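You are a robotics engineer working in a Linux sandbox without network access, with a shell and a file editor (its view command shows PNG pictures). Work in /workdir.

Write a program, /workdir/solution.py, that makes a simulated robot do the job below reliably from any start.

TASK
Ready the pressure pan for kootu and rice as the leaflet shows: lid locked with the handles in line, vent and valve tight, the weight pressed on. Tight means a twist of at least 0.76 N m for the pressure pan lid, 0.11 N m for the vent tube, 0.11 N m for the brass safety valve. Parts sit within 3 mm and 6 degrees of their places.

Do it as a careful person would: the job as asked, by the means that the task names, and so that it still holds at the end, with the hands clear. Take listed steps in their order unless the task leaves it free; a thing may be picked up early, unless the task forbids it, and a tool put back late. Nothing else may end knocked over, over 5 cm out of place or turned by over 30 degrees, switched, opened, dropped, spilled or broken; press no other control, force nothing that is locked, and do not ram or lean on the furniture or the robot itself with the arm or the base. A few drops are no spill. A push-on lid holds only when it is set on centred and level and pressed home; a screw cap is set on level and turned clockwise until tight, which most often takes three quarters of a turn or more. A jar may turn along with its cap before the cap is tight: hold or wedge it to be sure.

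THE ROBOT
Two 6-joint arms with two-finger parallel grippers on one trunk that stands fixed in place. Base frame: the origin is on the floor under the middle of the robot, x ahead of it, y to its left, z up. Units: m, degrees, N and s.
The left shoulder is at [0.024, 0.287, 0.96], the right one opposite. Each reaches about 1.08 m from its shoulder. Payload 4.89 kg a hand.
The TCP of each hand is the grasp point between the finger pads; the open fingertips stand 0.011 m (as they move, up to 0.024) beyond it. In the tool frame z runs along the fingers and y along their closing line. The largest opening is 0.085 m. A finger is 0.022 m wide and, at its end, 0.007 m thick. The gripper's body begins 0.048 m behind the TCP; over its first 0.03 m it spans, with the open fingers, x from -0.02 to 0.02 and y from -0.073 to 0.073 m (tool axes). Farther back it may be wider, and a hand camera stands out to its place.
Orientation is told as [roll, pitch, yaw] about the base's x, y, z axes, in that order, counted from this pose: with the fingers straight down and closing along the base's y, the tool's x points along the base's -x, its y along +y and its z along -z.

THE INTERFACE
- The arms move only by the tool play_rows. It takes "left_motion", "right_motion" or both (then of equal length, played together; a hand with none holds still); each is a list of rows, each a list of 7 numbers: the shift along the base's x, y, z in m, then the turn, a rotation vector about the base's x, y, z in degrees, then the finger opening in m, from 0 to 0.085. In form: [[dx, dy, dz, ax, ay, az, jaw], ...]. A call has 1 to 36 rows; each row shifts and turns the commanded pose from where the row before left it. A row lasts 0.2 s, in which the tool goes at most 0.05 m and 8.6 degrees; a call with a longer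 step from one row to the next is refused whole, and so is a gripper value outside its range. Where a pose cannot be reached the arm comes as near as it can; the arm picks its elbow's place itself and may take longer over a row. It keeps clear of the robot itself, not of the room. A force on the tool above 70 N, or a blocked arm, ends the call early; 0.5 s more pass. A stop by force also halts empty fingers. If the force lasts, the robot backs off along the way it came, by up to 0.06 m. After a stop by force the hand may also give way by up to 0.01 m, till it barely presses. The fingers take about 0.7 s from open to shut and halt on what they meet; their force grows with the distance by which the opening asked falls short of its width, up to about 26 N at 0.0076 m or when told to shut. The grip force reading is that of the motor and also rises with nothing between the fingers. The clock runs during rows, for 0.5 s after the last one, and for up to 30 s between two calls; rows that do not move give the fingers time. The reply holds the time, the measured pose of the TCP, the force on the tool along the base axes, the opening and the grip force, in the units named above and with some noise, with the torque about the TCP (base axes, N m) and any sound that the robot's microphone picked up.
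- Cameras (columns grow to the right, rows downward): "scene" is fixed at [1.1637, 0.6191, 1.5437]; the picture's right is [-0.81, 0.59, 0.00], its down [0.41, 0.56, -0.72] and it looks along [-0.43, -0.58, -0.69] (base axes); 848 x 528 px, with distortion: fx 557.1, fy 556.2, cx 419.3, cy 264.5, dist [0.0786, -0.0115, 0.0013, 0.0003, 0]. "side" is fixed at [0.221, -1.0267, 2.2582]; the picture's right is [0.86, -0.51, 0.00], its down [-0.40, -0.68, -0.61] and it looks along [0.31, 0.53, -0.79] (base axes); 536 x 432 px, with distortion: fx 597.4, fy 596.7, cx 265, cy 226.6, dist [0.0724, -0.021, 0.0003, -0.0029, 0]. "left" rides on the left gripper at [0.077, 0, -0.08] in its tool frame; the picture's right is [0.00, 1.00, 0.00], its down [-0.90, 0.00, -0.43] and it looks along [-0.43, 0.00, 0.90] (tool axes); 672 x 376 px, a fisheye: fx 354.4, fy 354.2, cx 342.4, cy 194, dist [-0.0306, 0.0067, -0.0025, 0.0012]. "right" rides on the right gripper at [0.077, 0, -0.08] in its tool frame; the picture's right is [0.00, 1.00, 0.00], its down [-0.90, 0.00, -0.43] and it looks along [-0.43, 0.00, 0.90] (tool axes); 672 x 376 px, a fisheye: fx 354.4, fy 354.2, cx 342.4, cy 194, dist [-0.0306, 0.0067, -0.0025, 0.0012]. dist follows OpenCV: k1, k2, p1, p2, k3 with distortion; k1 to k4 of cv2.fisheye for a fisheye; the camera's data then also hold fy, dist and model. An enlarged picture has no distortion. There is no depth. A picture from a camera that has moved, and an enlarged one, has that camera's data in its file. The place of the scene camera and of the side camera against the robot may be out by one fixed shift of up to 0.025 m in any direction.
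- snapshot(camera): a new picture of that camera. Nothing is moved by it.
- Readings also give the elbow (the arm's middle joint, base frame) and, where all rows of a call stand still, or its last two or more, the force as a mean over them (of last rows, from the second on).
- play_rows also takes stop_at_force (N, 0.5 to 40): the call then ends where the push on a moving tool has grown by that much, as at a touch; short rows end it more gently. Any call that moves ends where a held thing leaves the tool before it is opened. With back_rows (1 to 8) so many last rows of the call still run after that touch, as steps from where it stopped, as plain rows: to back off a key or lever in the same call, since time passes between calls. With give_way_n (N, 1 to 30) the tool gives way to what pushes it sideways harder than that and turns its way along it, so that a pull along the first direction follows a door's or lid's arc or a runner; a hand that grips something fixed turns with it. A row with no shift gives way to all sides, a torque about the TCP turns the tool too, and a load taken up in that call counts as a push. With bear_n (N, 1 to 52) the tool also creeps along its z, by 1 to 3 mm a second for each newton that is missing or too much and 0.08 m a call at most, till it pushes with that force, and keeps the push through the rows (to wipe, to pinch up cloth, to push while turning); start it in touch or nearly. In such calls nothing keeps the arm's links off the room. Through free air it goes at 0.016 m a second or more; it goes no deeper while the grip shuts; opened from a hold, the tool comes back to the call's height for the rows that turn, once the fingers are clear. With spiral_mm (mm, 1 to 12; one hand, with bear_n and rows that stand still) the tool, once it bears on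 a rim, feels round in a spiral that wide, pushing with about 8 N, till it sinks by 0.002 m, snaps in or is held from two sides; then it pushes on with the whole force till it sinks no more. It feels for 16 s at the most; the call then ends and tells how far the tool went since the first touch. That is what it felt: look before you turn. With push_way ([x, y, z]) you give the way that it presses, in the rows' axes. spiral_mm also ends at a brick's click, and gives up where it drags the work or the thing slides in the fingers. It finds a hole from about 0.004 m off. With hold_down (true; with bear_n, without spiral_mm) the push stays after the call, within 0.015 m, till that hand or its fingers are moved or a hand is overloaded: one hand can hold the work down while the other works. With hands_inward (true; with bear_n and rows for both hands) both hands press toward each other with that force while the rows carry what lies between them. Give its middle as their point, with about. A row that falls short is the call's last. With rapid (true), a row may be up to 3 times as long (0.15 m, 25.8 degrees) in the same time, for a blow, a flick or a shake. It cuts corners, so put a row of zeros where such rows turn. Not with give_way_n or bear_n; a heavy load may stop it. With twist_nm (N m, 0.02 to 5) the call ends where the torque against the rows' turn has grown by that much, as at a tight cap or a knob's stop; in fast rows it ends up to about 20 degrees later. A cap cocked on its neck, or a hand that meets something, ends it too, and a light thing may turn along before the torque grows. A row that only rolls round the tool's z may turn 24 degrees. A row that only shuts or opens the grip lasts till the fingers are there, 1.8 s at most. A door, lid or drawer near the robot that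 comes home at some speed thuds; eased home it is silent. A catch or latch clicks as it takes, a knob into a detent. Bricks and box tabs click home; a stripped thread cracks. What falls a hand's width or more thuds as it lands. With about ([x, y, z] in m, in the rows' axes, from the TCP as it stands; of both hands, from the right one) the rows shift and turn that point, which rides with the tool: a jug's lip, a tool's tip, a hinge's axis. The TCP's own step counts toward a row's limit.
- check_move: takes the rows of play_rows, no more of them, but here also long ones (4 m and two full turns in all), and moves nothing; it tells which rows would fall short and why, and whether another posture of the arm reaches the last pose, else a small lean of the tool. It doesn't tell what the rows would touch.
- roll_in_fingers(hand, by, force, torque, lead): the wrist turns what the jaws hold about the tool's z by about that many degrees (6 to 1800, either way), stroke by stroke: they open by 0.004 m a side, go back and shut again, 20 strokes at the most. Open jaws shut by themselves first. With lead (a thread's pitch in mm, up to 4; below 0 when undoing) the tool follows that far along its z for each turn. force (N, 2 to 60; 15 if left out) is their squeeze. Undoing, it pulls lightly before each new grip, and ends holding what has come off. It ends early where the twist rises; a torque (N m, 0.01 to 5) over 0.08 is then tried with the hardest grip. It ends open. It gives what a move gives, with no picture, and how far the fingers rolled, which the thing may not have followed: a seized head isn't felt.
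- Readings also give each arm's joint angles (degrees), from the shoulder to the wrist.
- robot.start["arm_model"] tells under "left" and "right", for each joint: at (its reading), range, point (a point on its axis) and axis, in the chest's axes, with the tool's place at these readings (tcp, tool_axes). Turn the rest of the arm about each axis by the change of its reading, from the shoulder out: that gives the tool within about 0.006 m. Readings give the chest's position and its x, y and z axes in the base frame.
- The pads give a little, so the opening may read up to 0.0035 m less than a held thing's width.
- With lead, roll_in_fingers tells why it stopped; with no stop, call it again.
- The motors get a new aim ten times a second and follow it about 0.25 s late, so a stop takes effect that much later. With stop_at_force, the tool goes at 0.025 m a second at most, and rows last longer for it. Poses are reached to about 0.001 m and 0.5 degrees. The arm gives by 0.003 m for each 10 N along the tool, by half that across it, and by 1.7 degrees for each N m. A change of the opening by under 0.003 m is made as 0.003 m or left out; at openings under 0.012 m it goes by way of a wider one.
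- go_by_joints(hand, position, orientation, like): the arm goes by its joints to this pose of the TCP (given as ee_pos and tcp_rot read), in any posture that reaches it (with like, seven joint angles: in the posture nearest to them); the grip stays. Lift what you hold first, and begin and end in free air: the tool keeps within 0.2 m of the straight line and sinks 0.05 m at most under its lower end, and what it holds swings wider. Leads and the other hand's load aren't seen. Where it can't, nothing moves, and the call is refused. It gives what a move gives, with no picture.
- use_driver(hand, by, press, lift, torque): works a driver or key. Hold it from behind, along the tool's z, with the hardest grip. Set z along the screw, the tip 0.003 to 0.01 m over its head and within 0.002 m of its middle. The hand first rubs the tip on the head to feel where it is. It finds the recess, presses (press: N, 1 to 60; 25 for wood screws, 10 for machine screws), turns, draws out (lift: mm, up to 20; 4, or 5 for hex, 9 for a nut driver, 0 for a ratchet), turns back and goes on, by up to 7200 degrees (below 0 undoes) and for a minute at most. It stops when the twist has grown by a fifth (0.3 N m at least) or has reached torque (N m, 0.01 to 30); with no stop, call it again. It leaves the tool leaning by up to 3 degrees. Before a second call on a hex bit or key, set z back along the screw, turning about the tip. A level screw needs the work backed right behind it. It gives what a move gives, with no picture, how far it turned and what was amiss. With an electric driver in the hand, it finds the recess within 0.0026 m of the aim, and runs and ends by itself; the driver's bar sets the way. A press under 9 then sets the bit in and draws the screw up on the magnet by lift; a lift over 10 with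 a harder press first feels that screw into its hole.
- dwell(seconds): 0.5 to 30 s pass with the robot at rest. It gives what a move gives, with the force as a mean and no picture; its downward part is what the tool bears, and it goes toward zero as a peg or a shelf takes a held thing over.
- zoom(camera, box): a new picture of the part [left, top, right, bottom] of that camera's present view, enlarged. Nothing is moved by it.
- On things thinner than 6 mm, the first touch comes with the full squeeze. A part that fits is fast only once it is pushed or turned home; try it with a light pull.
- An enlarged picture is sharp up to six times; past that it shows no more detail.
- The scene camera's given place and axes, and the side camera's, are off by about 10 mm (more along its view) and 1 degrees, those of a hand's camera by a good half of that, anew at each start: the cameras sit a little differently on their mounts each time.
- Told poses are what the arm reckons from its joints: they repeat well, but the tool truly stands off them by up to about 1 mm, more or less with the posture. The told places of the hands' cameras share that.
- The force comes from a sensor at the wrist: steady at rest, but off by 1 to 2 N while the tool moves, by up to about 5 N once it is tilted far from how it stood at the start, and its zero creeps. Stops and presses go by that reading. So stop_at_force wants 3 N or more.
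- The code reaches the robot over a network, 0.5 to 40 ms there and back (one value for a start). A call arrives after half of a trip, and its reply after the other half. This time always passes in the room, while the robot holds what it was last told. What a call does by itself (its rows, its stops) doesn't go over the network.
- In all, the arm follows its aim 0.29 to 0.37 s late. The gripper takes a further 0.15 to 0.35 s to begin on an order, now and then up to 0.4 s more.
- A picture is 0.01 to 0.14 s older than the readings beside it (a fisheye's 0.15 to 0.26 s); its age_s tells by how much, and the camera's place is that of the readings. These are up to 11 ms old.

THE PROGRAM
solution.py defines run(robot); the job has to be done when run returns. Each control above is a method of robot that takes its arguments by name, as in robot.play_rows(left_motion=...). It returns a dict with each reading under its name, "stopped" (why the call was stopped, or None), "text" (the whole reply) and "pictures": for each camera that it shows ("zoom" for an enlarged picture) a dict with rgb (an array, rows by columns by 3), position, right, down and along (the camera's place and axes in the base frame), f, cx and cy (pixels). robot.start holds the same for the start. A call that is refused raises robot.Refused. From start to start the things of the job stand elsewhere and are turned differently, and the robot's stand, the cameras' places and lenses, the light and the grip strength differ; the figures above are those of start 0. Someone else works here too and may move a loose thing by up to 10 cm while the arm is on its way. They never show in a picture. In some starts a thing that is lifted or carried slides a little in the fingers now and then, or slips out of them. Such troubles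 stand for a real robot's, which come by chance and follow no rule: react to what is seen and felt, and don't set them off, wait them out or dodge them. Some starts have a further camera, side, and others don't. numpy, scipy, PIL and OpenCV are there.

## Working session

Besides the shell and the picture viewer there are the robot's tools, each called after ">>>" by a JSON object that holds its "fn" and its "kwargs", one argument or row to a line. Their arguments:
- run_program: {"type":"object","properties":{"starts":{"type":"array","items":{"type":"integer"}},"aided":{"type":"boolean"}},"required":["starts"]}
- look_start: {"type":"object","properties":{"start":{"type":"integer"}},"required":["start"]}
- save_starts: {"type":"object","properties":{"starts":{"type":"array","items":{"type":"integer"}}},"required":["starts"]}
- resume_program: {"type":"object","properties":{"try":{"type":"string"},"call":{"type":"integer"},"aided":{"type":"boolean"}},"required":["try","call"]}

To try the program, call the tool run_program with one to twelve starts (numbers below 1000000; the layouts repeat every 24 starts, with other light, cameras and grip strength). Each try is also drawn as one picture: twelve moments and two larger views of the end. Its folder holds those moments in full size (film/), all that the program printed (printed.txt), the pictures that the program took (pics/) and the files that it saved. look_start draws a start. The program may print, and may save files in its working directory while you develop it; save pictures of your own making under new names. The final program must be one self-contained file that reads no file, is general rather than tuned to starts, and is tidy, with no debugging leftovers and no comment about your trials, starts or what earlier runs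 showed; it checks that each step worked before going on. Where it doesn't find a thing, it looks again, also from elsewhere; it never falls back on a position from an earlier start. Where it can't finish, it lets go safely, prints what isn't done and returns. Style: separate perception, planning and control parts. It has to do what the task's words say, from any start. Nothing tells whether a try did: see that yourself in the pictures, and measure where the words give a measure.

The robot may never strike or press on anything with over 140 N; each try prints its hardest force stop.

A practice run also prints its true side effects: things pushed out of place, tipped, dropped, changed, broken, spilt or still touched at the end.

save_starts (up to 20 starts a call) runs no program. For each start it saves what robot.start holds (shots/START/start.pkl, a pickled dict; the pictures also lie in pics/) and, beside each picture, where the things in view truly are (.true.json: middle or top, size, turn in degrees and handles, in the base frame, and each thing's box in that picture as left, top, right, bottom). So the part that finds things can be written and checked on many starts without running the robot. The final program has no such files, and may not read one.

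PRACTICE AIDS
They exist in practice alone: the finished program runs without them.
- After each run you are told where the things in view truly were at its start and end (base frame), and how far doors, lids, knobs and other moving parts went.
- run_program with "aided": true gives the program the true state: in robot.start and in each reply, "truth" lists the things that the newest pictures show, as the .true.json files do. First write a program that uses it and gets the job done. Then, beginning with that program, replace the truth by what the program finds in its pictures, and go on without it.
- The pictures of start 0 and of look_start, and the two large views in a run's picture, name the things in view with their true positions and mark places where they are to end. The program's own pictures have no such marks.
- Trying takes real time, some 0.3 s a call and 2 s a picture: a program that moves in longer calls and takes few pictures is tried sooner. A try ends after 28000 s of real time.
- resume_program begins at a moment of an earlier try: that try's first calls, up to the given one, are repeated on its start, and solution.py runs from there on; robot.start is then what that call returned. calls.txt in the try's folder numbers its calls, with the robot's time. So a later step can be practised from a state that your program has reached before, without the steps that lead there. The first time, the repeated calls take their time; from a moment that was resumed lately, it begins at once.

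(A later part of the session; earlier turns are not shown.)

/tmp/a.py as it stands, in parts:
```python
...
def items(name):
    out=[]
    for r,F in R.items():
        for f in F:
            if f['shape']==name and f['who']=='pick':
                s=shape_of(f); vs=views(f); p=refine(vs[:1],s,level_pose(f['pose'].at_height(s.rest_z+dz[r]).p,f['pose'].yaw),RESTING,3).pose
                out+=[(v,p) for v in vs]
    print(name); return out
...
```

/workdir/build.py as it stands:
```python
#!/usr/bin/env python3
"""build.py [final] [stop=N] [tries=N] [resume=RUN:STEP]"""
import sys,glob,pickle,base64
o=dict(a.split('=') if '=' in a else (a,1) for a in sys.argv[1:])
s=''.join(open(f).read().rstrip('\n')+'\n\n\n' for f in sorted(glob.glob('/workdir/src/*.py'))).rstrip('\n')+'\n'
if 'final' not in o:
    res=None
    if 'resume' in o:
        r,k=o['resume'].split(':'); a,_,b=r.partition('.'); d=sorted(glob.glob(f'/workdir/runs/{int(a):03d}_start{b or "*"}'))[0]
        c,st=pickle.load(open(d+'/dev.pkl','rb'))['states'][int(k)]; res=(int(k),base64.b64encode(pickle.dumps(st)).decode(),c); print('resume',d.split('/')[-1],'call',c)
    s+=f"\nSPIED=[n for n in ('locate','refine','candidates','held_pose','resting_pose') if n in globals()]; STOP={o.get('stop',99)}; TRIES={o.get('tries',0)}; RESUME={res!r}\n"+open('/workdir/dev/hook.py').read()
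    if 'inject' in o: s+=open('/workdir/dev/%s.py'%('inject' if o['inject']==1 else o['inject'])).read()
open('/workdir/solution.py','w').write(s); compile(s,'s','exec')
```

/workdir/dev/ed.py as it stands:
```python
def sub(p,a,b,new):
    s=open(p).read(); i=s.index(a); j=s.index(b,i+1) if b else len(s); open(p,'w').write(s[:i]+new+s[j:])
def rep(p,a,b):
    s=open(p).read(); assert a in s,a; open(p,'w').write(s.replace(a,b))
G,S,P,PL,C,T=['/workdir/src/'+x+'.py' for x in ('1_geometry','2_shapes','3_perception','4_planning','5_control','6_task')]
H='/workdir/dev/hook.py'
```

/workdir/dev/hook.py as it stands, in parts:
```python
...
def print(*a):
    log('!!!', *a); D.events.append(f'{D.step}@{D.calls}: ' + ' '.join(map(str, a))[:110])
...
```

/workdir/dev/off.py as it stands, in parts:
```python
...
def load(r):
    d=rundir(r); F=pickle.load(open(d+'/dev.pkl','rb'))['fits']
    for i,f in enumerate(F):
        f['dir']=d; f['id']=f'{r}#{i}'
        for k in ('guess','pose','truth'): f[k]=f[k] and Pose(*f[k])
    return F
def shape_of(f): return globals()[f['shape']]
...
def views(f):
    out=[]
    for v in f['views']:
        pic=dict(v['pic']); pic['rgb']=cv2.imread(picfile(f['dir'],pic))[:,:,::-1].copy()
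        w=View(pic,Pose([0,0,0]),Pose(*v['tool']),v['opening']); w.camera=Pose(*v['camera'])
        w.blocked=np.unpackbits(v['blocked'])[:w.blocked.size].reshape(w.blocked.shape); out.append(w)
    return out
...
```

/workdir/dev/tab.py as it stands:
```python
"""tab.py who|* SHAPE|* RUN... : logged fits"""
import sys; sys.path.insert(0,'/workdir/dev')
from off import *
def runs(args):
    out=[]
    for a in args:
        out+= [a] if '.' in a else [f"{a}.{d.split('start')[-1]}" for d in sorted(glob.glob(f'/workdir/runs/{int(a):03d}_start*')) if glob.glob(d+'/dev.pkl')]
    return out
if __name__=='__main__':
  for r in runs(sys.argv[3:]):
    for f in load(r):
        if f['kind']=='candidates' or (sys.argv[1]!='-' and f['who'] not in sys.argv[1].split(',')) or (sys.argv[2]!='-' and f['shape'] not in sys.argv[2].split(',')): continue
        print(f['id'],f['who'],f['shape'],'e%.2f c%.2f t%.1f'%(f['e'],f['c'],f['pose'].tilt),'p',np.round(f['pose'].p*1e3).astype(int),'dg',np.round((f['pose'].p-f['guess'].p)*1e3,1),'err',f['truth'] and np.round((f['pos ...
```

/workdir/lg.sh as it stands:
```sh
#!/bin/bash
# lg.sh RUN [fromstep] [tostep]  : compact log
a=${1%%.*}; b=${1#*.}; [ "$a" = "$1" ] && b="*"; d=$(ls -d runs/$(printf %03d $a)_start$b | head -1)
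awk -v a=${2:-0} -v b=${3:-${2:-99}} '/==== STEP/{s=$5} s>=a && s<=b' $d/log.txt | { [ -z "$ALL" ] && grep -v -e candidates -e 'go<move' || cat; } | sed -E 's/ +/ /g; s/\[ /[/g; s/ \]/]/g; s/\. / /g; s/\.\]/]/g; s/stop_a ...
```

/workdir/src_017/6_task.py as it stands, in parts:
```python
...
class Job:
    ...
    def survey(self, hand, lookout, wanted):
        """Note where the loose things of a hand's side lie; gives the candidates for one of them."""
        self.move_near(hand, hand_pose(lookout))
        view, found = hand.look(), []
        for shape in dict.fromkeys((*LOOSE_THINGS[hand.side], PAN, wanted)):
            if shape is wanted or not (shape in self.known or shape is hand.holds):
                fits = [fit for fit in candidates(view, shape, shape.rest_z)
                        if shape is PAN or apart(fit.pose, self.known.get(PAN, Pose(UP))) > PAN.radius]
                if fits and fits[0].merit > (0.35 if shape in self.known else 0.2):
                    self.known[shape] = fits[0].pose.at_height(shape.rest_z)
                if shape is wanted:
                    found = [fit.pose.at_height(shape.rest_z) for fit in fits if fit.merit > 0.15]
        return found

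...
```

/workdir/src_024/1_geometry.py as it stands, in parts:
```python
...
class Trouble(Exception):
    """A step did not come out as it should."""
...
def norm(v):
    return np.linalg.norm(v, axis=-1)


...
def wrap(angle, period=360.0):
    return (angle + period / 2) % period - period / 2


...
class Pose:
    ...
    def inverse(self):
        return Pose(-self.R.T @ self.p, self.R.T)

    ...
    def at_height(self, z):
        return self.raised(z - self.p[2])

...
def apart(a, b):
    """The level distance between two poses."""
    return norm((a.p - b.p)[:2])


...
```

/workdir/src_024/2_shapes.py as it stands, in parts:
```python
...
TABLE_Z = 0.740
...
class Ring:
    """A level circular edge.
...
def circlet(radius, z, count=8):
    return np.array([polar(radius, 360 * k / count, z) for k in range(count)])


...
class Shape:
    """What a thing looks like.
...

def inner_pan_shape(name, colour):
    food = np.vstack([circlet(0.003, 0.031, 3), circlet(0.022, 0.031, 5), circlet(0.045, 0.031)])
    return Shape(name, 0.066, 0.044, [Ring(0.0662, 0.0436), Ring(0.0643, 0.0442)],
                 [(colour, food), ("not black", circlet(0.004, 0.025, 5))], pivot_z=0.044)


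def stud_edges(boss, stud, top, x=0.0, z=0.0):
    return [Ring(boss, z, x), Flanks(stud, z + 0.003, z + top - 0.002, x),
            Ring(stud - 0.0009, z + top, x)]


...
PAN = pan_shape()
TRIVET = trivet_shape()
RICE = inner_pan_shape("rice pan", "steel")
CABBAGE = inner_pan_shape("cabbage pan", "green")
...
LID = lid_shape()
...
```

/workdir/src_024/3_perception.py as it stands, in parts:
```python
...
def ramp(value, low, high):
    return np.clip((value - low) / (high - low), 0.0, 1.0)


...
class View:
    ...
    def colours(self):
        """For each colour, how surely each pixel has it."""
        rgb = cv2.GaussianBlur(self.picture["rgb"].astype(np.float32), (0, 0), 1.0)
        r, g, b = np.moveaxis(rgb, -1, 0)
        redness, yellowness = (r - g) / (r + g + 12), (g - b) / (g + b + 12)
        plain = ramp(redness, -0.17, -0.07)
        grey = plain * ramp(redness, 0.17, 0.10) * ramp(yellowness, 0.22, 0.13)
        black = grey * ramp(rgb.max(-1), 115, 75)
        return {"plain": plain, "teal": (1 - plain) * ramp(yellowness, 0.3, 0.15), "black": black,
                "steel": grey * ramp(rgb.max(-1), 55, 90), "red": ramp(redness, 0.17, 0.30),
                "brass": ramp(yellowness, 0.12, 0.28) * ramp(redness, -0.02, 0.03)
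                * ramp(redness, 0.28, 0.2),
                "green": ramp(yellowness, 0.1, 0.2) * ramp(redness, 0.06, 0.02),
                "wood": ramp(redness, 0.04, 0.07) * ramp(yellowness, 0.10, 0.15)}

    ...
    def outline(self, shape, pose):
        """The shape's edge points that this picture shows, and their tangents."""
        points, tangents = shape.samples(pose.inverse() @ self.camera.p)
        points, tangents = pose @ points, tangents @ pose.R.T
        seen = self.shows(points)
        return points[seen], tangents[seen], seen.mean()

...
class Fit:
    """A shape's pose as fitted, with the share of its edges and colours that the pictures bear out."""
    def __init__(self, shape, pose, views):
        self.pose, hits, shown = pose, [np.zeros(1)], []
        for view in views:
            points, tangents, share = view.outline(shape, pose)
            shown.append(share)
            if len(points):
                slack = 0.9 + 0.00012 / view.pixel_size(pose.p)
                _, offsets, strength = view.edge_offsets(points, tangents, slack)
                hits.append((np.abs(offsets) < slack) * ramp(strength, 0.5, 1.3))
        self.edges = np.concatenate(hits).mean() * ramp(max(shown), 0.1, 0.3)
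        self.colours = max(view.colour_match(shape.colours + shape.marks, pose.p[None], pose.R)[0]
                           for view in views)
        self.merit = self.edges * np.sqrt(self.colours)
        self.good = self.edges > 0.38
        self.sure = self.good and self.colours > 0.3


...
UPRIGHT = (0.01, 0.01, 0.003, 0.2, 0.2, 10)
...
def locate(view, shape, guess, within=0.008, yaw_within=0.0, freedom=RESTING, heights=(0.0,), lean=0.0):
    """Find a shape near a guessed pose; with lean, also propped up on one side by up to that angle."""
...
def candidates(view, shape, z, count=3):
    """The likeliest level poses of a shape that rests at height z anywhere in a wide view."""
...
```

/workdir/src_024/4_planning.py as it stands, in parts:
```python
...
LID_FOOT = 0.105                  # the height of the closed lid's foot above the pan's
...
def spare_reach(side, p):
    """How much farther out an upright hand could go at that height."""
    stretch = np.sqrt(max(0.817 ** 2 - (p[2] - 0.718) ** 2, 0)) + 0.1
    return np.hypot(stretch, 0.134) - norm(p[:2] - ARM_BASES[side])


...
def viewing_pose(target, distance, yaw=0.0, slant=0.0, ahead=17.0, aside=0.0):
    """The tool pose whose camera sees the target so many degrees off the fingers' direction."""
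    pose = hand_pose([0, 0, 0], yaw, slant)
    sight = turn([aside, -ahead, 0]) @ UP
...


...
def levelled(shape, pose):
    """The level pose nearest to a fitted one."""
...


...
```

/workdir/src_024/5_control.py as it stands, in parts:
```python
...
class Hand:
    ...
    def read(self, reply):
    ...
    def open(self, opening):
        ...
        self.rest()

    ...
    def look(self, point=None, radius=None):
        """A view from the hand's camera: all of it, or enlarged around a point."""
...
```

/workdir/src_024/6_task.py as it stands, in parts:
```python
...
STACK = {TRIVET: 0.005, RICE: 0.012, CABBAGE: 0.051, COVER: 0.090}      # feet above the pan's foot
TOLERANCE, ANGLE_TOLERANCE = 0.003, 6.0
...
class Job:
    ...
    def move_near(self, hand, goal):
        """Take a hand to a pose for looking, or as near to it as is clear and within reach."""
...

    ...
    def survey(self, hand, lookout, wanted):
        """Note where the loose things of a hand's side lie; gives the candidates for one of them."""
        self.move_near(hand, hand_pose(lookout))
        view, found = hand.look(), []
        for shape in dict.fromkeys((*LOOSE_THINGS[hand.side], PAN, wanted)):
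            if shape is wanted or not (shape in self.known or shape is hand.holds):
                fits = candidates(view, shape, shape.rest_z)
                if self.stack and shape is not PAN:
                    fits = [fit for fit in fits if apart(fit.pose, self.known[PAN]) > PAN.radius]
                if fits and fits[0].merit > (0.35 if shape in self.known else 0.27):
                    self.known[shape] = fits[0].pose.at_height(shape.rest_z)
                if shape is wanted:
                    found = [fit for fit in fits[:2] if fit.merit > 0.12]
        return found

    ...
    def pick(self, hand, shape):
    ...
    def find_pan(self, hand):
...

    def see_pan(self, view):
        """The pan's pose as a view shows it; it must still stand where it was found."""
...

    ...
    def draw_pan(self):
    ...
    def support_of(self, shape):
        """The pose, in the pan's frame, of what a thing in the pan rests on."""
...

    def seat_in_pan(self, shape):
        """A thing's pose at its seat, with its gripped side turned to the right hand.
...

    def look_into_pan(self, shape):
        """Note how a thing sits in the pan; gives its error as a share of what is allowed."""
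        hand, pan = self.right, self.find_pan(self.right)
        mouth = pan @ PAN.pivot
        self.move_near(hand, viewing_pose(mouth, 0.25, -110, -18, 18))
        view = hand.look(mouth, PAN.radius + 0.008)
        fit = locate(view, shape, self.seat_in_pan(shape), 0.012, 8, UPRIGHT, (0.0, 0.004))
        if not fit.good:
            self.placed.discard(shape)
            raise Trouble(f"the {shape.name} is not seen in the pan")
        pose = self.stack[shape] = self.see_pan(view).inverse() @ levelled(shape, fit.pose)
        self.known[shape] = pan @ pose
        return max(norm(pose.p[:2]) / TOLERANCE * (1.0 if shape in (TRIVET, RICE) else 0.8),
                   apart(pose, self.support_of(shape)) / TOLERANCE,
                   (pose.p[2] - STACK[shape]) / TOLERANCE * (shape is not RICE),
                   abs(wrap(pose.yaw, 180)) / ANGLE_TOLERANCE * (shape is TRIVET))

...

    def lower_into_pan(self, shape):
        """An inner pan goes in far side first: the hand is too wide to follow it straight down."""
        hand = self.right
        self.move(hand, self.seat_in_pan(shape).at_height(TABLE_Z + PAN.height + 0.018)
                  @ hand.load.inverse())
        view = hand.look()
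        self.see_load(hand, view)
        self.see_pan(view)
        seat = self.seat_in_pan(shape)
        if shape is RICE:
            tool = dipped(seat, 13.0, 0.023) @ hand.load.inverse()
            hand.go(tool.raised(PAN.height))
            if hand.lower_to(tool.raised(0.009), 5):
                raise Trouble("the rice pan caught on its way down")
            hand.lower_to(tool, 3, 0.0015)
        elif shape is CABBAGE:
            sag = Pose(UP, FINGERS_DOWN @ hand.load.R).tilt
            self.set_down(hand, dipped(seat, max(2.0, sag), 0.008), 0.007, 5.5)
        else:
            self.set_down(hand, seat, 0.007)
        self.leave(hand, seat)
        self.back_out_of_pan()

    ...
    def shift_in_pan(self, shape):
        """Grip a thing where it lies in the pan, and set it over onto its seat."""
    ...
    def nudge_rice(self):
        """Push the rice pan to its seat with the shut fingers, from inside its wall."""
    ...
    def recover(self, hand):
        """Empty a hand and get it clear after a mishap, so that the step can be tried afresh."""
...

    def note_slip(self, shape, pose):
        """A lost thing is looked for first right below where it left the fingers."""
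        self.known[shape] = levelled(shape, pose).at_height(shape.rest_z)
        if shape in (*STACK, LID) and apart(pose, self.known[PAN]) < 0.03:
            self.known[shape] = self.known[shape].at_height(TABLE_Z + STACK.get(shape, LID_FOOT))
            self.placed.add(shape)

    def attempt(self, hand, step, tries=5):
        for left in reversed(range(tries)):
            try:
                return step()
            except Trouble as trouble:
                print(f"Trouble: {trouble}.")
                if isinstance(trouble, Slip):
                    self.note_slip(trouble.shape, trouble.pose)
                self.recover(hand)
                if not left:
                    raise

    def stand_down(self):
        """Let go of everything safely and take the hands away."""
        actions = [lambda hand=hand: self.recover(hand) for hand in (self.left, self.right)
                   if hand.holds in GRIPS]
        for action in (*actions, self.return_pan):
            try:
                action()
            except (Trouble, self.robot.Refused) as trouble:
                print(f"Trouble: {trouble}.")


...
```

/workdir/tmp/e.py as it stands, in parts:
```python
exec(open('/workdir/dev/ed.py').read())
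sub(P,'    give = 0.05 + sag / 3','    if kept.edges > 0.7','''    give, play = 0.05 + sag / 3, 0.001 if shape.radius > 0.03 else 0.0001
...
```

```bash
cd /workdir && for d in runs/01[5-7]* runs/02[014]*; do [ -f $d/log.txt ] && grep -B1 'slipped out' $d/log.txt | grep -v -e '^--' | sed -E 's/ +/ /g; s/ T \[[^]]*\]//; s/the commanded pose is now the measured one//; s/ F \[[^]]*\]//; s/the held thing left the tool//' | grep -v '!!!' | sed "s|^|$(basename $d) |" | cut -c1-230; done
```

```text
015_start23 [73 168s] R go<move [ 929.4 -251.2 918.5] [ 0. -0.1 -14.9] w0.0 {'stopped': 'stopped in row 5 (right hand): ; '} => CABBAGE[ 949. -194. 744.] y-90 t0
015_start23 [75 171s] R go<recover [ 928.7 -251.1 958. ] [ 0. 0. -14.9] w12.0 
017_start1 [130 292s] R go<rise [774.3 -25.1 895.2] [-0.1 0. -2.1] w0.0 {'stopped': 'stopped in row 5 (right hand): ; '} 
017_start6 [140 304s] L go<rise [848.7 455.9 826.3] [-0.1 0. 0. ] w47.9 {'stopped': 'stopped in row 5 (left hand): ; '} => LID[847. 433.5 744. ] y-90 t0
020_start23 [116 261s] R go<move [ 836.2 -312.6 906.6] [-0.1 0. -0.1] w0.0 {'stopped': 'stopped in row 8 (right hand): ; ', 'heard': 'thud'} => COVER[ 840. -369. 744.] y-90 t0
021_start18 [42 92s] R open<pick [ 612.9 -168.2 861.6] [ -0.3 0. -89. ] w40.3 => TRIVET[ 614. -232. 749.] y-87 t4
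021_start18 [112 248s] R open<pick [ 819.7 -503.5 787.8] [-0.3 0. 0. ] w35.7 => COVER[ 819. -503. 750.5] y-89 t6
021_start18 [181 393s] L open<pick [828.7 396.2 807.2] [-0.1 -0.1 -0.5] w75.2 
021_start19 [50 116s] R open<pick [ 722.3 -136.7 858.5] [ -0.2 0. -89.5] w39.9 => TRIVET[ 723. -201. 746.] y-89 t2
021_start19 [142 329s] R open<pick [ 879.6 -473.3 786.5] [-0.4 -0.3 0.1] w36.5 => COVER[ 878. -474. 748.5] y-89 t5
021_start19 [199 452s] L open<pick [839.2 494.3 809.6] [0.1 0.2 2.5] w74.9 => COVER[798. 21. 830.] y-95 t0 LID[838.6 469.4 746. ] y-87 t3
021_start20 [42 94s] R open<pick [ 722.5 -187. 853. ] [ 0. 0. 87.] w39.9 => TRIVET[ 725. -120. 749.] y-93 t4
021_start20 [134 306s] R open<pick [ 878.4 -432.9 788. ] [ 0. -0.1 -0.1] w36.4 => COVER[ 877. -434. 748.5] y-93 t5
021_start20 [191 428s] L open<pick [847.7 525.8 809.5] [ 0.1 0. -0.9] w74.9 => LID[848. 500.5 746. ] y-90 t3
021_start21 [48 110s] R open<pick [ 756.7 -123.6 861.4] [ -0.1 0. -86.2] w40.0 => TRIVET[ 762. -190. 749.] y-86 t4
021_start21 [122 280s] R open<pick [ 938.6 -479.2 787. ] [0.2 0.1 0.1] w36.5 => COVER[ 938. -481. 749.5] y-86 t5
021_start21 [180 404s] L open<pick [890.2 493.9 811.1] [ 0.2 -0.3 4.2] w74.9 => LID[891.5 468.3 746. ] y-86 t3
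024_start60 [47 107s] R go<rise [719.3 -95.9 878.6] [ -0.2 -0.1 -89.5] w0.0 {'stopped': 'stopped in row 5 (right hand): ; '} => TRIVET[ 719. -145. 744.] y-89 t0
024_start60 [187 408s] L go<move [846.6 500.1 934.7] [-0.2 -0.2 -2.9] w0.0 {'stopped': 'stopped in row 6 (left hand): ; ', 'heard': 'thud'} => LID[848.1 494.5 744. ] y-91 t0
024_start60 [199 429s] L go<move [848.3 519.6 919.9] [ 0.3 0. -1.1] w0.0 {'stopped': 'stopped in row 5 (left hand): ; '} => RED_WASHER[689. 564. 753.] y-91 t0 LID[848.1 500.5 744. ] y-91 t0
024_start60 [211 451s] L go<move [849. 526.1 928.8] [-0.1 0. -1.6] w0.0 {'stopped': 'stopped in row 5 (left hand): ; '} => LID[849.1 504.5 744. ] y-91 t0
024_start68 [159 346s] L go<move [846.8 456.1 917.5] [ 0. -0.2 -0.2] w33.2 {'stopped': 'stopped in row 4 (left hand): ; '} => LID[847. 437.5 744. ] y-90 t0
024_start70 [63 149s] R go<move [ 762.9 -542.2 954.7] [-0.3 -0.3 0.1] w0.0 {'stopped': 'stopped in row 7 (right hand): ; '} => RICE[ 764. -503. 744.] y-85 t0
024_start70 [320 805s] L go<rise [735. 135.2 821.6] [ 0.2 0.2 -75.3] w0.0 {'stopped': 'stopped in row 5 (left hand): ; '} => WEIGHT[735. 136. 744.] y-90 t0
```

```bash
cd /workdir && ./lg.sh 24.52 8 8 | cut -c1-250; for r in 48 50 51 53 60 65 66 67 68 70; do ./lg.sh 24.$r 8 8 | grep -e 'held_pose' -e 'lower_to<set_down' -e 'refine PAN' | tail -4| cut -c1-200; done
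```

```text
[145 333s] ==== STEP 8 the lid set on
[147 337s] #88 resting_pose PAN 048_zoom [734.3 -84 739.6] y178.5 t0.1 e0.78 c0.78 dg [-0.6 1.4 -0.4] err [-0.3 0.1 -0.4] -0.5 0.5s
[147 337s] #89 refine PAN 048_zoom [734.3 -84 739.5] y178.5 t0.1 e0.77 c0.78 dg [-0.1 0 -0.1] err [-0.3 0.2 -0.5] -0.5 0.0s
[149 342s] #90 resting_pose LID 049_zoom [849 275.2 744.2] y-92.0 t0.1 e0.68 c0.91 dg [6.4 0.1 0.2] err [-1 -0.3 0.2] -2.0 0.8s
[151 345s] #91 refine LID 050_left [849.1 275.3 743.8] y-92.0 t0.1 e0.59 c0.94 dg [0.1 0.1 -0.4] err [-0.9 -0.2 -0.2] -2.0 0.1s
[151 345s] #92 locate LID 050_left [850.4 275.6 742.5] y-90.9 t0.2 e0.71 c0.95 dg [1.3 0.3 -1.3] err [0.4 0.1 -1.5] -0.9 0.1s
[152 347s] L lower_to<grasp {sf: 4.0} [849.4 300.4 801.7] [-0.2 0.2 -1.7] w75.2 F [0.6 0.5 0] 
[153 349s] L shut<grasp [849.4 300.5 801.8] [-0.2 0.2 -1.7] w58.4 F [0.7 0.5 0.5] => LID[850 274.5 744] y-90 t0
[154 350s] L go<rise [849.5 301 827.1] [0 -0.1 -1.7] w58.4 F [0.5 0.4 -4.4] => LID[850 275.5 768] y-90 t0
[156 356s] #93 held_pose LID 051_left [733.7 -83.3 864.6] y-151.1 t0.2 e0.41 c0.84 dg [0.1 1 -2.4] err [-1 1.5 4.6] -3.1 1.3s
[157 358s] L go<set_down [757.6 -71.7 924.7] [-0.4 0.2 -61.2] w58.4 F [0.6 0.5 -4.1] => LID[736.7 -84.8 859] y-148 t2
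[158 360s] L lower_to<set_down {sf: 5.0} [756.4 -72.1 914.2] [-0.4 0.2 -61.2] w58.4 F [0.4 0.5 -4.8] => LID[735.7 -85.8 849] y-148 t2
[159 362s] L lower_to<set_down {sf: 4.0} [757.4 -72.3 909.9] [-0.4 0.2 -61.2] w58.4 F [0.9 0.3 -4.4] {stopped: touch} => TRIVET[736 -85 745] y178 t0 RICE[736 -85 752] y-92 t0 CABBAGE[736 -84 791] y-94 t0 COVER[736 -85 830] y-93 t0 LID[734.7 -83.8 846
[159 362s] !!! Trouble: the lid caught on its way down.
[160 364s] L go<rise [757.3 -72.2 940.6] [-0.4 0.1 -61.2] w58.4 F [0.8 0.6 -4.5] => LID[734.7 -83.8 877] y-148 t2
[162 370s] L go<set_down [850.1 300.6 828.8] [-0.7 0.3 -1.8] w58.4 F [0.6 0.3 -4.3] => RICE[736 -84 752] y-92 t0 LID[849.9 275.5 765] y-89 t1
[163 371s] L lower_to<set_down {sf: 5.0} [850.5 300.8 813.5] [-0.7 0.3 -1.8] w58.4 F [0.8 0.7 -4.2] => LID[849.9 275.5 750] y-89 t1
[164 374s] L lower_to<set_down {sf: 4.0} [850.7 301.2 807.2] [-1.1 0.2 -2] w58.4 F [0.9 0.1 -3.4] {stopped: touch} => LID[849.9 275.5 744] y-89 t1
[165 375s] L open<put_back [850.7 301.2 807.2] [-0.6 0.1 -2] w74.8 F [1 0.5 -0.3] => LID[849.9 275.5 744] y-89 t0
[166 377s] L go<rise [850.5 301.3 835] [-0.6 0.1 -2] w74.8 F [0.6 0.5 -0.4] 
[168 381s] #94 resting_pose PAN 052_zoom [734.5 -83.9 739.8] y178.7 t0.0 e0.75 c0.69 dg [0.2 0.2 -0.2] err [-0.1 0.3 -0.2] -0.3 0.8s
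[168 381s] #95 refine PAN 052_zoom [734.4 -83.8 739.8] y178.7 t0.1 e0.75 c0.68 dg [-0.1 0.1 -0] err [-0.2 0.3 -0.2] -0.3 0.0s
[170 386s] #96 resting_pose LID 053_zoom [848.9 275.7 744] y-89.1 t0.1 e0.69 c0.91 dg [-0.2 0.4 -0] err [-1 0.3 -0] -0.1 1.4s
[172 389s] #97 refine LID 054_left [849.3 275.8 743.7] y-89.4 t0.3 e0.66 c0.95 dg [0.4 0.1 -0.3] err [-0.6 0.3 -0.3] -0.4 0.1s
[172 389s] #98 locate LID 054_left [850.5 276 742.5] y-89.6 t0.3 e0.72 c0.95 dg [1.2 0.2 -1.2] err [0.6 0.5 -1.5] -0.6 0.1s
[173 391s] L lower_to<grasp {sf: 4.0} [849.4 301.2 801.8] [-0.1 0.4 0.7] w74.8 F [0.7 0.7 0.4] 
[174 394s] L shut<grasp [849.4 301.4 801.8] [-0.1 0.4 0.7] w58.4 F [0.7 0.8 0.7] 
[175 395s] L go<rise [848.9 301.8 826.3] [0.1 0.1 0.7] w58.4 F [0.4 0.5 -4.3] => LID[849.9 276.5 767] y-89 t0
[177 400s] #99 held_pose LID 055_left [734.1 -84.3 867.1] y-151.3 t0.7 e0.68 c0.78 dg [-0.3 -0 -0.3] err [-0.3 0.4 0.1] -0.3 1.3s
[178 403s] L go<set_down [757.3 -72.1 925.3] [0.2 1 -61.2] w58.4 F [0.6 0.7 -3.8] => LID[735.4 -84.7 867] y-151 t1
[179 404s] L lower_to<set_down {sf: 5.0} [758 -72.7 912.7] [0.2 1 -61.2] w58.4 F [0.6 0.1 -3.6] => LID[735.4 -84.7 854] y-151 t1
[180 407s] L lower_to<set_down {sf: 4.0} [757.5 -72 903.3] [0 1.1 -61.2] w58.4 F [-0.1 1.3 -4.4] {stopped: touch} => CABBAGE[736 -84 791] y-94 t0 LID[735.4 -83.7 845] y-151 t0
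[181 409s] L swivel<put_lid {bear_n: 10} [759.1 -75.8 903.2] [0 0.8 -70.6] w58.4 F [-0.5 2 5.5] => RICE[736 -85 752] y-92 t0 LID[734.6 -83.9 845] y-160 t0
[182 411s] L open<leave [759.1 -75.8 903.2] [0 0.8 -70.6] w72.0 F [0.4 0.8 -0.5] 
[183 413s] L go<rise [758.9 -76.5 927.5] [0 0.8 -71.1] w72.0 F [0.4 0.3 -0.5] 
[184 414s] L go<rise [759.5 -75.4 933.7] [0 0.8 -70.6] w72.0 F [0.6 0.7 -0.2] => RICE[736 -84 752] y-92 t0 COVER[735 -85 830] y-93 t0
[186 418s] #100 locate LID 056_zoom [735.2 -83.6 843.5] y-160.3 t0.3 e0.67 c0.81 dg [0.6 0 -1.3] err [0.6 0.3 -1.5] -0.3 2.2s
[170 367s] #106 refine PAN 059_zoom [774.6 -19.9 740.6] y-178.8 t0.2 e0.83 c0.85 dg [-0.3 0.1 0.3] err [-1 -0.2 0.6] -0.8 0.0s
[179 385s] #110 held_pose LID 062_left [774.8 -20.3 868.9] y-148.8 t0.8 e0.65 c0.57 dg [-0.4 0.1 1.7] err [0.1 -0.4 0.9] -0.8 1.3s
[181 390s] L lower_to<set_down {sf: 5.0} [797.4 -7.4 910.7] [0.5 0.7 -58.7] w58.3 F [-0.1 0.7 -3.7] => LID[775.7 -19.8 852] y-148 t1
[182 392s] L lower_to<set_down {sf: 4.0} [797.2 -7.2 903.4] [0.2 0.8 -58.8] w58.3 F [-0.7 0.7 -4.5] {stopped: touch} => TRIVET[776 -21 745] y-179 t0 LID[775.7 -19.8 845] y-148 t0
[145 332s] #87 refine PAN 047_zoom [741 -71.4 740.9] y177.3 t0.0 e0.77 c0.86 dg [-0.2 -0 0.3] err [-0.5 -1.1 0.9] -0.7 0.0s
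[154 351s] #91 held_pose LID 050_left [741.4 -71.6 866.9] y-153.1 t0.5 e0.59 c0.89 dg [-0 0 -0.5] err [-0.5 -0.9 -1.1] -3.1 1.7s
[156 356s] L lower_to<set_down {sf: 5.0} [764.3 -59.3 912.4] [0.1 -0.1 -62.4] w58.5 F [-0.9 0.1 -3.6] => LID[742.9 -71.8 852] y-150 t0
[157 358s] L lower_to<set_down {sf: 4.0} [763.8 -58.5 903.5] [0 -0.1 -62.4] w58.5 F [-0.6 -0.5 -2.4] {stopped: touch} => COVER[744 -70 830] y-92 t0 LID[741.9 -70.8 845] y-150 t0
[163 370s] #97 refine PAN 052_zoom [800.7 23.2 741.3] y177.8 t0.0 e0.83 c0.86 dg [-0.2 -0 0.5] err [-0.9 0.6 1.3] -0.2 0.0s
[172 388s] #101 held_pose LID 055_left [800.6 23.1 868.4] y-152.1 t1.0 e0.62 c0.93 dg [-1.2 0.7 1.3] err [-0.8 -0.2 2.4] -1.1 1.2s
[174 392s] L lower_to<set_down {sf: 5.0} [824 35.2 911.1] [0.8 -0.1 -61.8] w58.4 F [-0.8 0.2 -3.9] => LID[802.4 23.3 852] y-151 t1
[175 394s] L lower_to<set_down {sf: 4.0} [824 34.8 905] [0.1 0 -61.9] w58.4 F [-0.1 0.9 -5.8] {stopped: touch} => RICE[802 24 752] y-93 t0 LID[802.4 22.3 845] y-151 t0
[148 330s] #87 refine PAN 047_zoom [784 -4.5 740.6] y177.3 t0.1 e0.82 c0.79 dg [-0.2 -0 0.2] err [-0.6 -1.2 0.6] -0.7 0.0s
[157 348s] #91 held_pose LID 050_left [783.8 -5.2 869.1] y-152.8 t0.8 e0.54 c0.67 dg [-0.6 0.7 1.5] err [-0.1 -0.5 0.1] -0.8 1.8s
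[159 353s] L lower_to<set_down {sf: 5.0} [806.8 7 911.6] [0.3 0.1 -62.2] w58.5 F [-0.1 -0.3 -3.5] => LID[784 -3.7 851] y-152 t0
[160 355s] L lower_to<set_down {sf: 4.0} [807.6 7.4 904] [0.1 0.1 -62.2] w58.5 F [-1 0.2 -4.1] {stopped: touch} => COVER[786 -3 830] y-93 t0 LID[785 -3.7 845] y-152 t0
[215 458s] #119 refine PAN 066_zoom [789.9 92.4 741.4] y178.2 t0.1 e0.78 c0.86 dg [-0.4 0.1 0.6] err [-0.7 -0.5 1.4] -0.8 0.0s
[224 477s] #123 held_pose LID 069_left [791.7 91.3 867.3] y-151.8 t0.4 e0.59 c0.35 dg [0.5 -0 -0.6] err [-0.2 1.1 2.3] 0.2 1.2s
[226 481s] L lower_to<set_down {sf: 5.0} [813.4 103.9 912.5] [-0.6 0.1 -61.7] w58.3 F [-0.4 0.2 -3.5] => LID[792 91.3 852] y-152 t0
[227 483s] L lower_to<set_down {sf: 4.0} [813.7 105.2 905.5] [-0.7 0.1 -61.7] w58.3 F [-0.6 -0.5 -2.6] {stopped: touch} => PAN[791.6 92.8 740] y179 t0 CABBAGE[791 93 791] y-91 t0 COVER[792 93 830] y-9
[146 328s] #87 refine PAN 047_zoom [811.7 46.1 739.5] y-179.0 t0.1 e0.83 c0.86 dg [-0.1 -0 -0.1] err [0.2 0.9 -0.5] -0.0 0.0s
[155 346s] #91 held_pose LID 050_left [811.5 45.2 868.8] y-148.8 t1.0 e0.66 c0.75 dg [-0.3 -0.2 1.7] err [-0.2 0 -0.2] -0.8 1.3s
[157 350s] L lower_to<set_down {sf: 5.0} [833.5 59.1 912.5] [0.7 0.6 -58.9] w58.3 F [0.3 1.2 -3.4] => LID[811.3 45.2 854] y-149 t1
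[158 353s] L lower_to<set_down {sf: 4.0} [833.7 60 903.1] [0 0.5 -58.8] w58.3 F [1.7 0 -6.1] {stopped: touch} => TRIVET[812 45 745] y2 t0 RICE[812 46 752] y-87 t0 COVER[812 46 830] y-86 t0 LID[811.7 4
[135 302s] #83 refine PAN 045_zoom [779.7 -10.2 740.8] y176.8 t0.1 e0.79 c0.86 dg [-0.2 0 0.3] err [-0.8 0.3 0.8] -0.2 0.0s
[144 321s] #87 held_pose LID 048_left [780.3 -11.6 867] y-153.4 t0.8 e0.59 c0.78 dg [-0.1 -0.5 0.6] err [0.3 -1.8 2] -1.4 1.3s
[146 325s] L lower_to<set_down {sf: 5.0} [803.8 2.1 911.8] [0 0.3 -63.1] w58.4 F [-0.4 0.3 -3.7] => LID[781 -8.7 852] y-152 t0
[147 327s] L lower_to<set_down {sf: 4.0} [802.7 2 903.8] [-0.2 0.3 -63] w58.4 F [-1.3 0.5 -3.6] {stopped: touch} => PAN[779.5 -9.5 740] y177 t0 TRIVET[781 -9 745] y-2 t0 COVER[781 -8 830] y-92 t0 LID[
[146 328s] #87 refine PAN 047_zoom [793.5 16.3 741.1] y174.2 t0.0 e0.80 c0.86 dg [-0.2 -0 0.3] err [-0.8 -0.9 1.1] -0.8 0.0s
[155 346s] #91 held_pose LID 050_left [794.3 16 867.7] y-155.6 t0.4 e0.64 c0.93 dg [-0.6 0.6 1.1] err [-0.2 0.7 1.7] -0.6 1.2s
[157 350s] L lower_to<set_down {sf: 5.0} [817.5 26.3 910.8] [0.3 -0.1 -65.6] w58.3 F [0.6 -0.4 -3.7] => LID[794.5 16.3 851] y-155 t0
[158 352s] L lower_to<set_down {sf: 4.0} [818.1 25.2 904.1] [0.1 -0.1 -65.6] w58.3 F [-0.7 0.6 -4] {stopped: touch} => PAN[794.3 16.2 740] y175 t0 TRIVET[795 17 745] y-5 t0 RICE[795 17 752] y-94 t0 CA
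[163 354s] #95 refine PAN 052_zoom [808.5 47.1 740.6] y179.2 t0.0 e0.81 c0.86 dg [-0.1 -0 0.2] err [-0.1 0.1 0.6] -0.8 0.0s
[172 372s] #99 held_pose LID 055_left [809.6 48 864.9] y-151.1 t1.7 e0.54 c0.92 dg [1.3 0.8 -2.9] err [0.1 1.7 2.9] -0.1 1.0s
[174 376s] L lower_to<set_down {sf: 5.0} [832.3 58.2 914.4] [-1.6 0.7 -60.8] w58.5 F [0.7 -0.1 -4] => LID[809.4 45.3 853] y-151 t1
[175 378s] L lower_to<set_down {sf: 4.0} [832.1 59 906.9] [-1.8 0.8 -60.8] w58.8 F [-2 0.7 -1.2] {stopped: touch} => PAN[808.6 47 740] y180 t0 TRIVET[809 46 745] y178 t0 RICE[809 47 752] y-94 t0 CABBA
[181 393s] #106 refine PAN 060_zoom [774.5 -21.7 740.5] y178.1 t0.1 e0.82 c0.86 dg [-0.1 0.1 0.2] err [-0.1 0.4 0.5] -0.9 0.0s
[190 412s] #110 held_pose LID 063_left [774.3 -21.7 867.4] y-151.5 t0.5 e0.53 c0.56 dg [-1 1.1 0.3] err [-1.1 1 -0.6] -0.5 1.3s
[192 416s] L lower_to<set_down {sf: 5.0} [797.8 -10.6 913] [0.2 -0.1 -61.9] w58.4 F [0.3 0.5 -3.6] => LID[775.4 -22.7 853] y-151 t0
[193 418s] L lower_to<set_down {sf: 4.0} [797.5 -10.1 904] [0 -0.1 -61.9] w58.4 F [1.1 0.5 -6.2] {stopped: touch} => PAN[775.6 -22.2 740] y179 t0 LID[775.4 -21.7 845] y-151 t0
```

```bash
cd /workdir && cat > tmp/e1.py <<'E'
exec(open('/workdir/dev/ed.py').read())
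sub(S,'def inner_pan_shape','def stud_edges','''def inner_pan_shape(name, colour):
    food = np.vstack([circlet(0.028, 0.031, 5), circlet(0.046, 0.031, 11)])
    return Shape(name, 0.066, 0.044, [Ring(0.0662, 0.0436), Ring(0.0643, 0.0442)],
                 [(colour, food), ("not spot", circlet(0.004, 0.025, 5))], pivot_z=0.044)


''')
rep(S,'inner_pan_shape("rice pan", "steel")','inner_pan_shape("rice pan", "grey")')
sub(P,'        black = grey * ramp(rgb.max(-1), 115, 75)','                "brass"','''        brightness = rgb.max(-1)
        around = cv2.blur(brightness, (int(0.16 * self.picture["f"]),) * 2)
        return {"plain": plain, "grey": grey, "teal": (1 - plain) * ramp(yellowness, 0.3, 0.15),
                "black": grey * ramp(brightness, 115, 75), "spot": ramp(brightness / (around + 1), 0.75, 0.55),
                "steel": grey * ramp(brightness, 55, 90), "red": ramp(redness, 0.17, 0.30),
''')
rep(P,'self.sure = self.good and self.colours > 0.3','self.sure = self.edges * ramp(max(shown), 0.2, 0.5) > 0.44 and self.colours > 0.3')
rep(T,'''                fits = candidates(view, shape, shape.rest_z)
''','''                fits = [fit for fit in candidates(view, shape, shape.rest_z)
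                        if shape is PAN or spare_reach(hand.side, fit.pose.p) > -0.07]
''')
sub(T,'    def look_into_pan','    def lower_into_pan','''    def is_in_pan(self, shape):
        """Look for a thing in the pan, and note how it sits there."""
        hand, pan = self.right, self.find_pan(self.right)
        mouth = pan @ PAN.pivot
        for distance, yaw in ((0.25, -110), (0.28, -65)):
            self.move_near(hand, viewing_pose(mouth, distance, yaw, -18, 18))
            view = hand.look(mouth, PAN.radius + 0.008)
            fit = locate(view, shape, self.seat_in_pan(shape), 0.012, 8, UPRIGHT, (0.0, 0.004))
            if fit.sure:
                self.stack[shape] = self.see_pan(view).inverse() @ levelled(shape, fit.pose)
                self.known[shape] = pan @ self.stack[shape]
                return True
        return False

    def miss_in_pan(self, shape):
        """How far a thing sits from its seat, as a share of what is allowed."""
        pose = self.stack[shape]
        return max(norm(pose.p[:2]) / TOLERANCE * (1.0 if shape in (TRIVET, RICE) else 0.8),
                   apart(pose, self.support_of(shape)) / TOLERANCE,
                   (pose.p[2] - STACK[shape]) / TOLERANCE * (shape is not RICE),
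                   abs(wrap(pose.yaw, 180)) / ANGLE_TOLERANCE * (shape is TRIVET))

    def put_in_pan(self, shape):
        if shape in self.taken:
            self.draw_pan()
        there = shape in self.taken and self.is_in_pan(shape)
        if not there:
            self.pick(self.right, shape)
            self.lower_into_pan(shape)
            there = self.is_in_pan(shape)
        for allowed in (0.7, 0.75, 0.85, 1.0):
            if not there:
                raise Trouble(f"the {shape.name} is not seen in the pan")
            if self.miss_in_pan(shape) < allowed:
                return
            if shape is RICE:
                self.nudge_rice()
            else:
                self.shift_in_pan(shape)
            there = self.is_in_pan(shape)
        raise Trouble(f"the {shape.name} does not sit in its place")

''')
sub(T,'    def note_slip','    def stand_down','''    def note_slip(self, shape, pose):
        """A lost thing is looked for first right below where it left the fingers."""
        self.known[shape] = levelled(shape, pose).at_height(shape.rest_z)
        if shape is LID and apart(pose, self.known[PAN]) < 0.03:
            self.known[LID] = self.known[LID].at_height(TABLE_Z + LID_FOOT)
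            self.placed.add(LID)

    def attempt(self, hand, step, tries=5):
        """Try a step till it works; a slip, which tells nothing about the step, counts for less."""
        while True:
            try:
                return step()
            except Trouble as trouble:
                print(f"Trouble: {trouble}.")
                if isinstance(trouble, Slip):
                    self.note_slip(trouble.shape, trouble.pose)
                self.recover(hand)
                tries -= 0.5 if isinstance(trouble, Slip) else 1
                if tries <= 0:
                    raise

''')
E
python3 tmp/e1.py && cat > dev/st3.py <<'E'
from tab import *
from collections import defaultdict
R=defaultdict(list)
for r in runs(sys.argv[1:]):
    for f in load(r):
        if f['who'] not in ('find','look_into_pan','is_in_pan','get_ready') or not f['truth']: continue
        true=norm((f['pose'].p-f['truth'].p)[:2])<0.012 and f['e']>.4
        if not true and f['e']<.3 and f['who']=='find': continue
        try: v=views(f)[-1]
        except Exception: continue
        s=shape_of(f)
        g=locate(v,s,f['guess'],*f['args']) if f['who']=='look_into_pan' and s in (RICE,CABBAGE) else Fit(s,f['pose'],[v])
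        true=norm((g.pose.p-f['truth'].p)[:2])<(0.02 if f['kind']=='locate' and f['who']!='look_into_pan' else 0.0045)
        R[f['who'],f['shape'],bool(true)].append((g.edges,g.colours,v.outline(s,g.pose)[2],g.sure,f['id']))
for k,v in sorted(R.items()):
    print(*k,len(v),'sure',sum(x[3] for x in v),end=' ')
    for i,n in enumerate('ecs'):
        s=sorted(v,key=lambda x:x[i],reverse=not k[2]); print('|',n,' '.join('%.2f'%x[i] for x in s[:3]),s[0][-1],end=' ')
    print()
E
time python3 dev/st3.py 20 21 24
```

```text
find BLACK_WASHER True 15 sure 15 | e 0.91 0.93 0.93 20.23#128 | c 0.95 0.95 0.95 20.1#135 | s 1.00 1.00 1.00 20.1#135 
find CABBAGE True 19 sure 19 | e 0.82 0.83 0.86 24.53#45 | c 0.66 0.70 0.74 24.70#55 | s 1.00 1.00 1.00 20.1#45 
find COVER False 6 sure 1 | e 0.60 0.39 0.38 21.21#69 | c 0.90 0.90 0.82 24.70#69 | s 1.00 1.00 0.42 20.1#58 
find COVER True 26 sure 26 | e 0.86 0.95 0.97 21.19#69 | c 0.92 0.92 0.92 20.1#69 | s 1.00 1.00 1.00 20.1#69 
find LID True 40 sure 40 | e 0.61 0.62 0.62 24.60#110 | c 0.91 0.91 0.91 20.1#107 | s 0.94 0.94 0.95 21.19#106 
find PAN True 264 sure 261 | e 0.53 0.59 0.60 21.19#20 | c 0.06 0.15 0.18 24.68#17 | s 0.85 0.85 0.86 24.60#20 
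find RED_WASHER True 34 sure 34 | e 0.97 0.99 0.99 24.53#99 | c 0.95 0.95 0.95 20.1#96 | s 1.00 1.00 1.00 20.1#96 
find RICE False 7 sure 0 | e 0.42 0.36 0.36 24.70#41 | c 0.93 0.93 0.91 20.17#126 | s 1.00 0.86 0.76 24.70#41 
find RICE True 26 sure 26 | e 0.73 0.75 0.80 20.41#42 | c 0.92 0.93 0.93 20.17#42 | s 1.00 1.00 1.00 20.1#36 
find TRIVET True 49 sure 49 | e 0.73 0.96 0.96 21.19#34 | c 0.35 0.61 0.69 21.19#34 | s 1.00 1.00 1.00 20.1#10 
find VALVE True 15 sure 15 | e 0.76 0.77 0.77 20.1#140 | c 0.73 0.75 0.77 24.52#129 | s 1.00 1.00 1.00 20.1#140 
find VENT True 15 sure 15 | e 0.95 0.97 0.97 24.70#123 | c 0.77 0.80 0.80 20.23#116 | s 1.00 1.00 1.00 20.1#123 
find WEIGHT True 16 sure 16 | e 0.63 0.63 0.63 20.25#137 | c 0.95 0.95 0.95 20.23#141 | s 1.00 1.00 1.00 20.1#148 
get_ready RED_WASHER True 114 sure 114 | e 0.65 0.65 0.68 24.50#79 | c 0.95 0.95 0.95 20.1#97 | s 1.00 1.00 1.00 20.1#97 
get_ready TRIVET True 132 sure 132 | e 0.91 0.91 0.91 24.60#18 | c 0.49 0.49 0.49 20.17#11 | s 0.96 0.96 0.96 20.17#12 
look_into_pan CABBAGE True 21 sure 21 | e 0.64 0.96 0.98 21.21#62 | c 0.52 0.72 0.74 24.70#62 | s 1.00 1.00 1.00 20.1#52 
look_into_pan COVER True 20 sure 20 | e 0.93 0.95 0.95 21.18#71 | c 0.92 0.92 0.92 20.1#82 | s 1.00 1.00 1.00 20.1#82 
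look_into_pan RICE True 33 sure 33 | e 0.63 0.69 0.77 24.60#54 | c 0.89 0.90 0.91 24.51#49 | s 1.00 1.00 1.00 20.1#43 
look_into_pan TRIVET True 27 sure 27 | e 0.71 0.73 0.75 24.69#36 | c 0.93 0.93 0.93 20.1#34 | s 1.00 1.00 1.00 20.1#34 
real	1m39.454s
user	1m36.453s
sys	0m1.780s
```

```bash
cd /workdir && ./build.py
```

```text
(no output)
```

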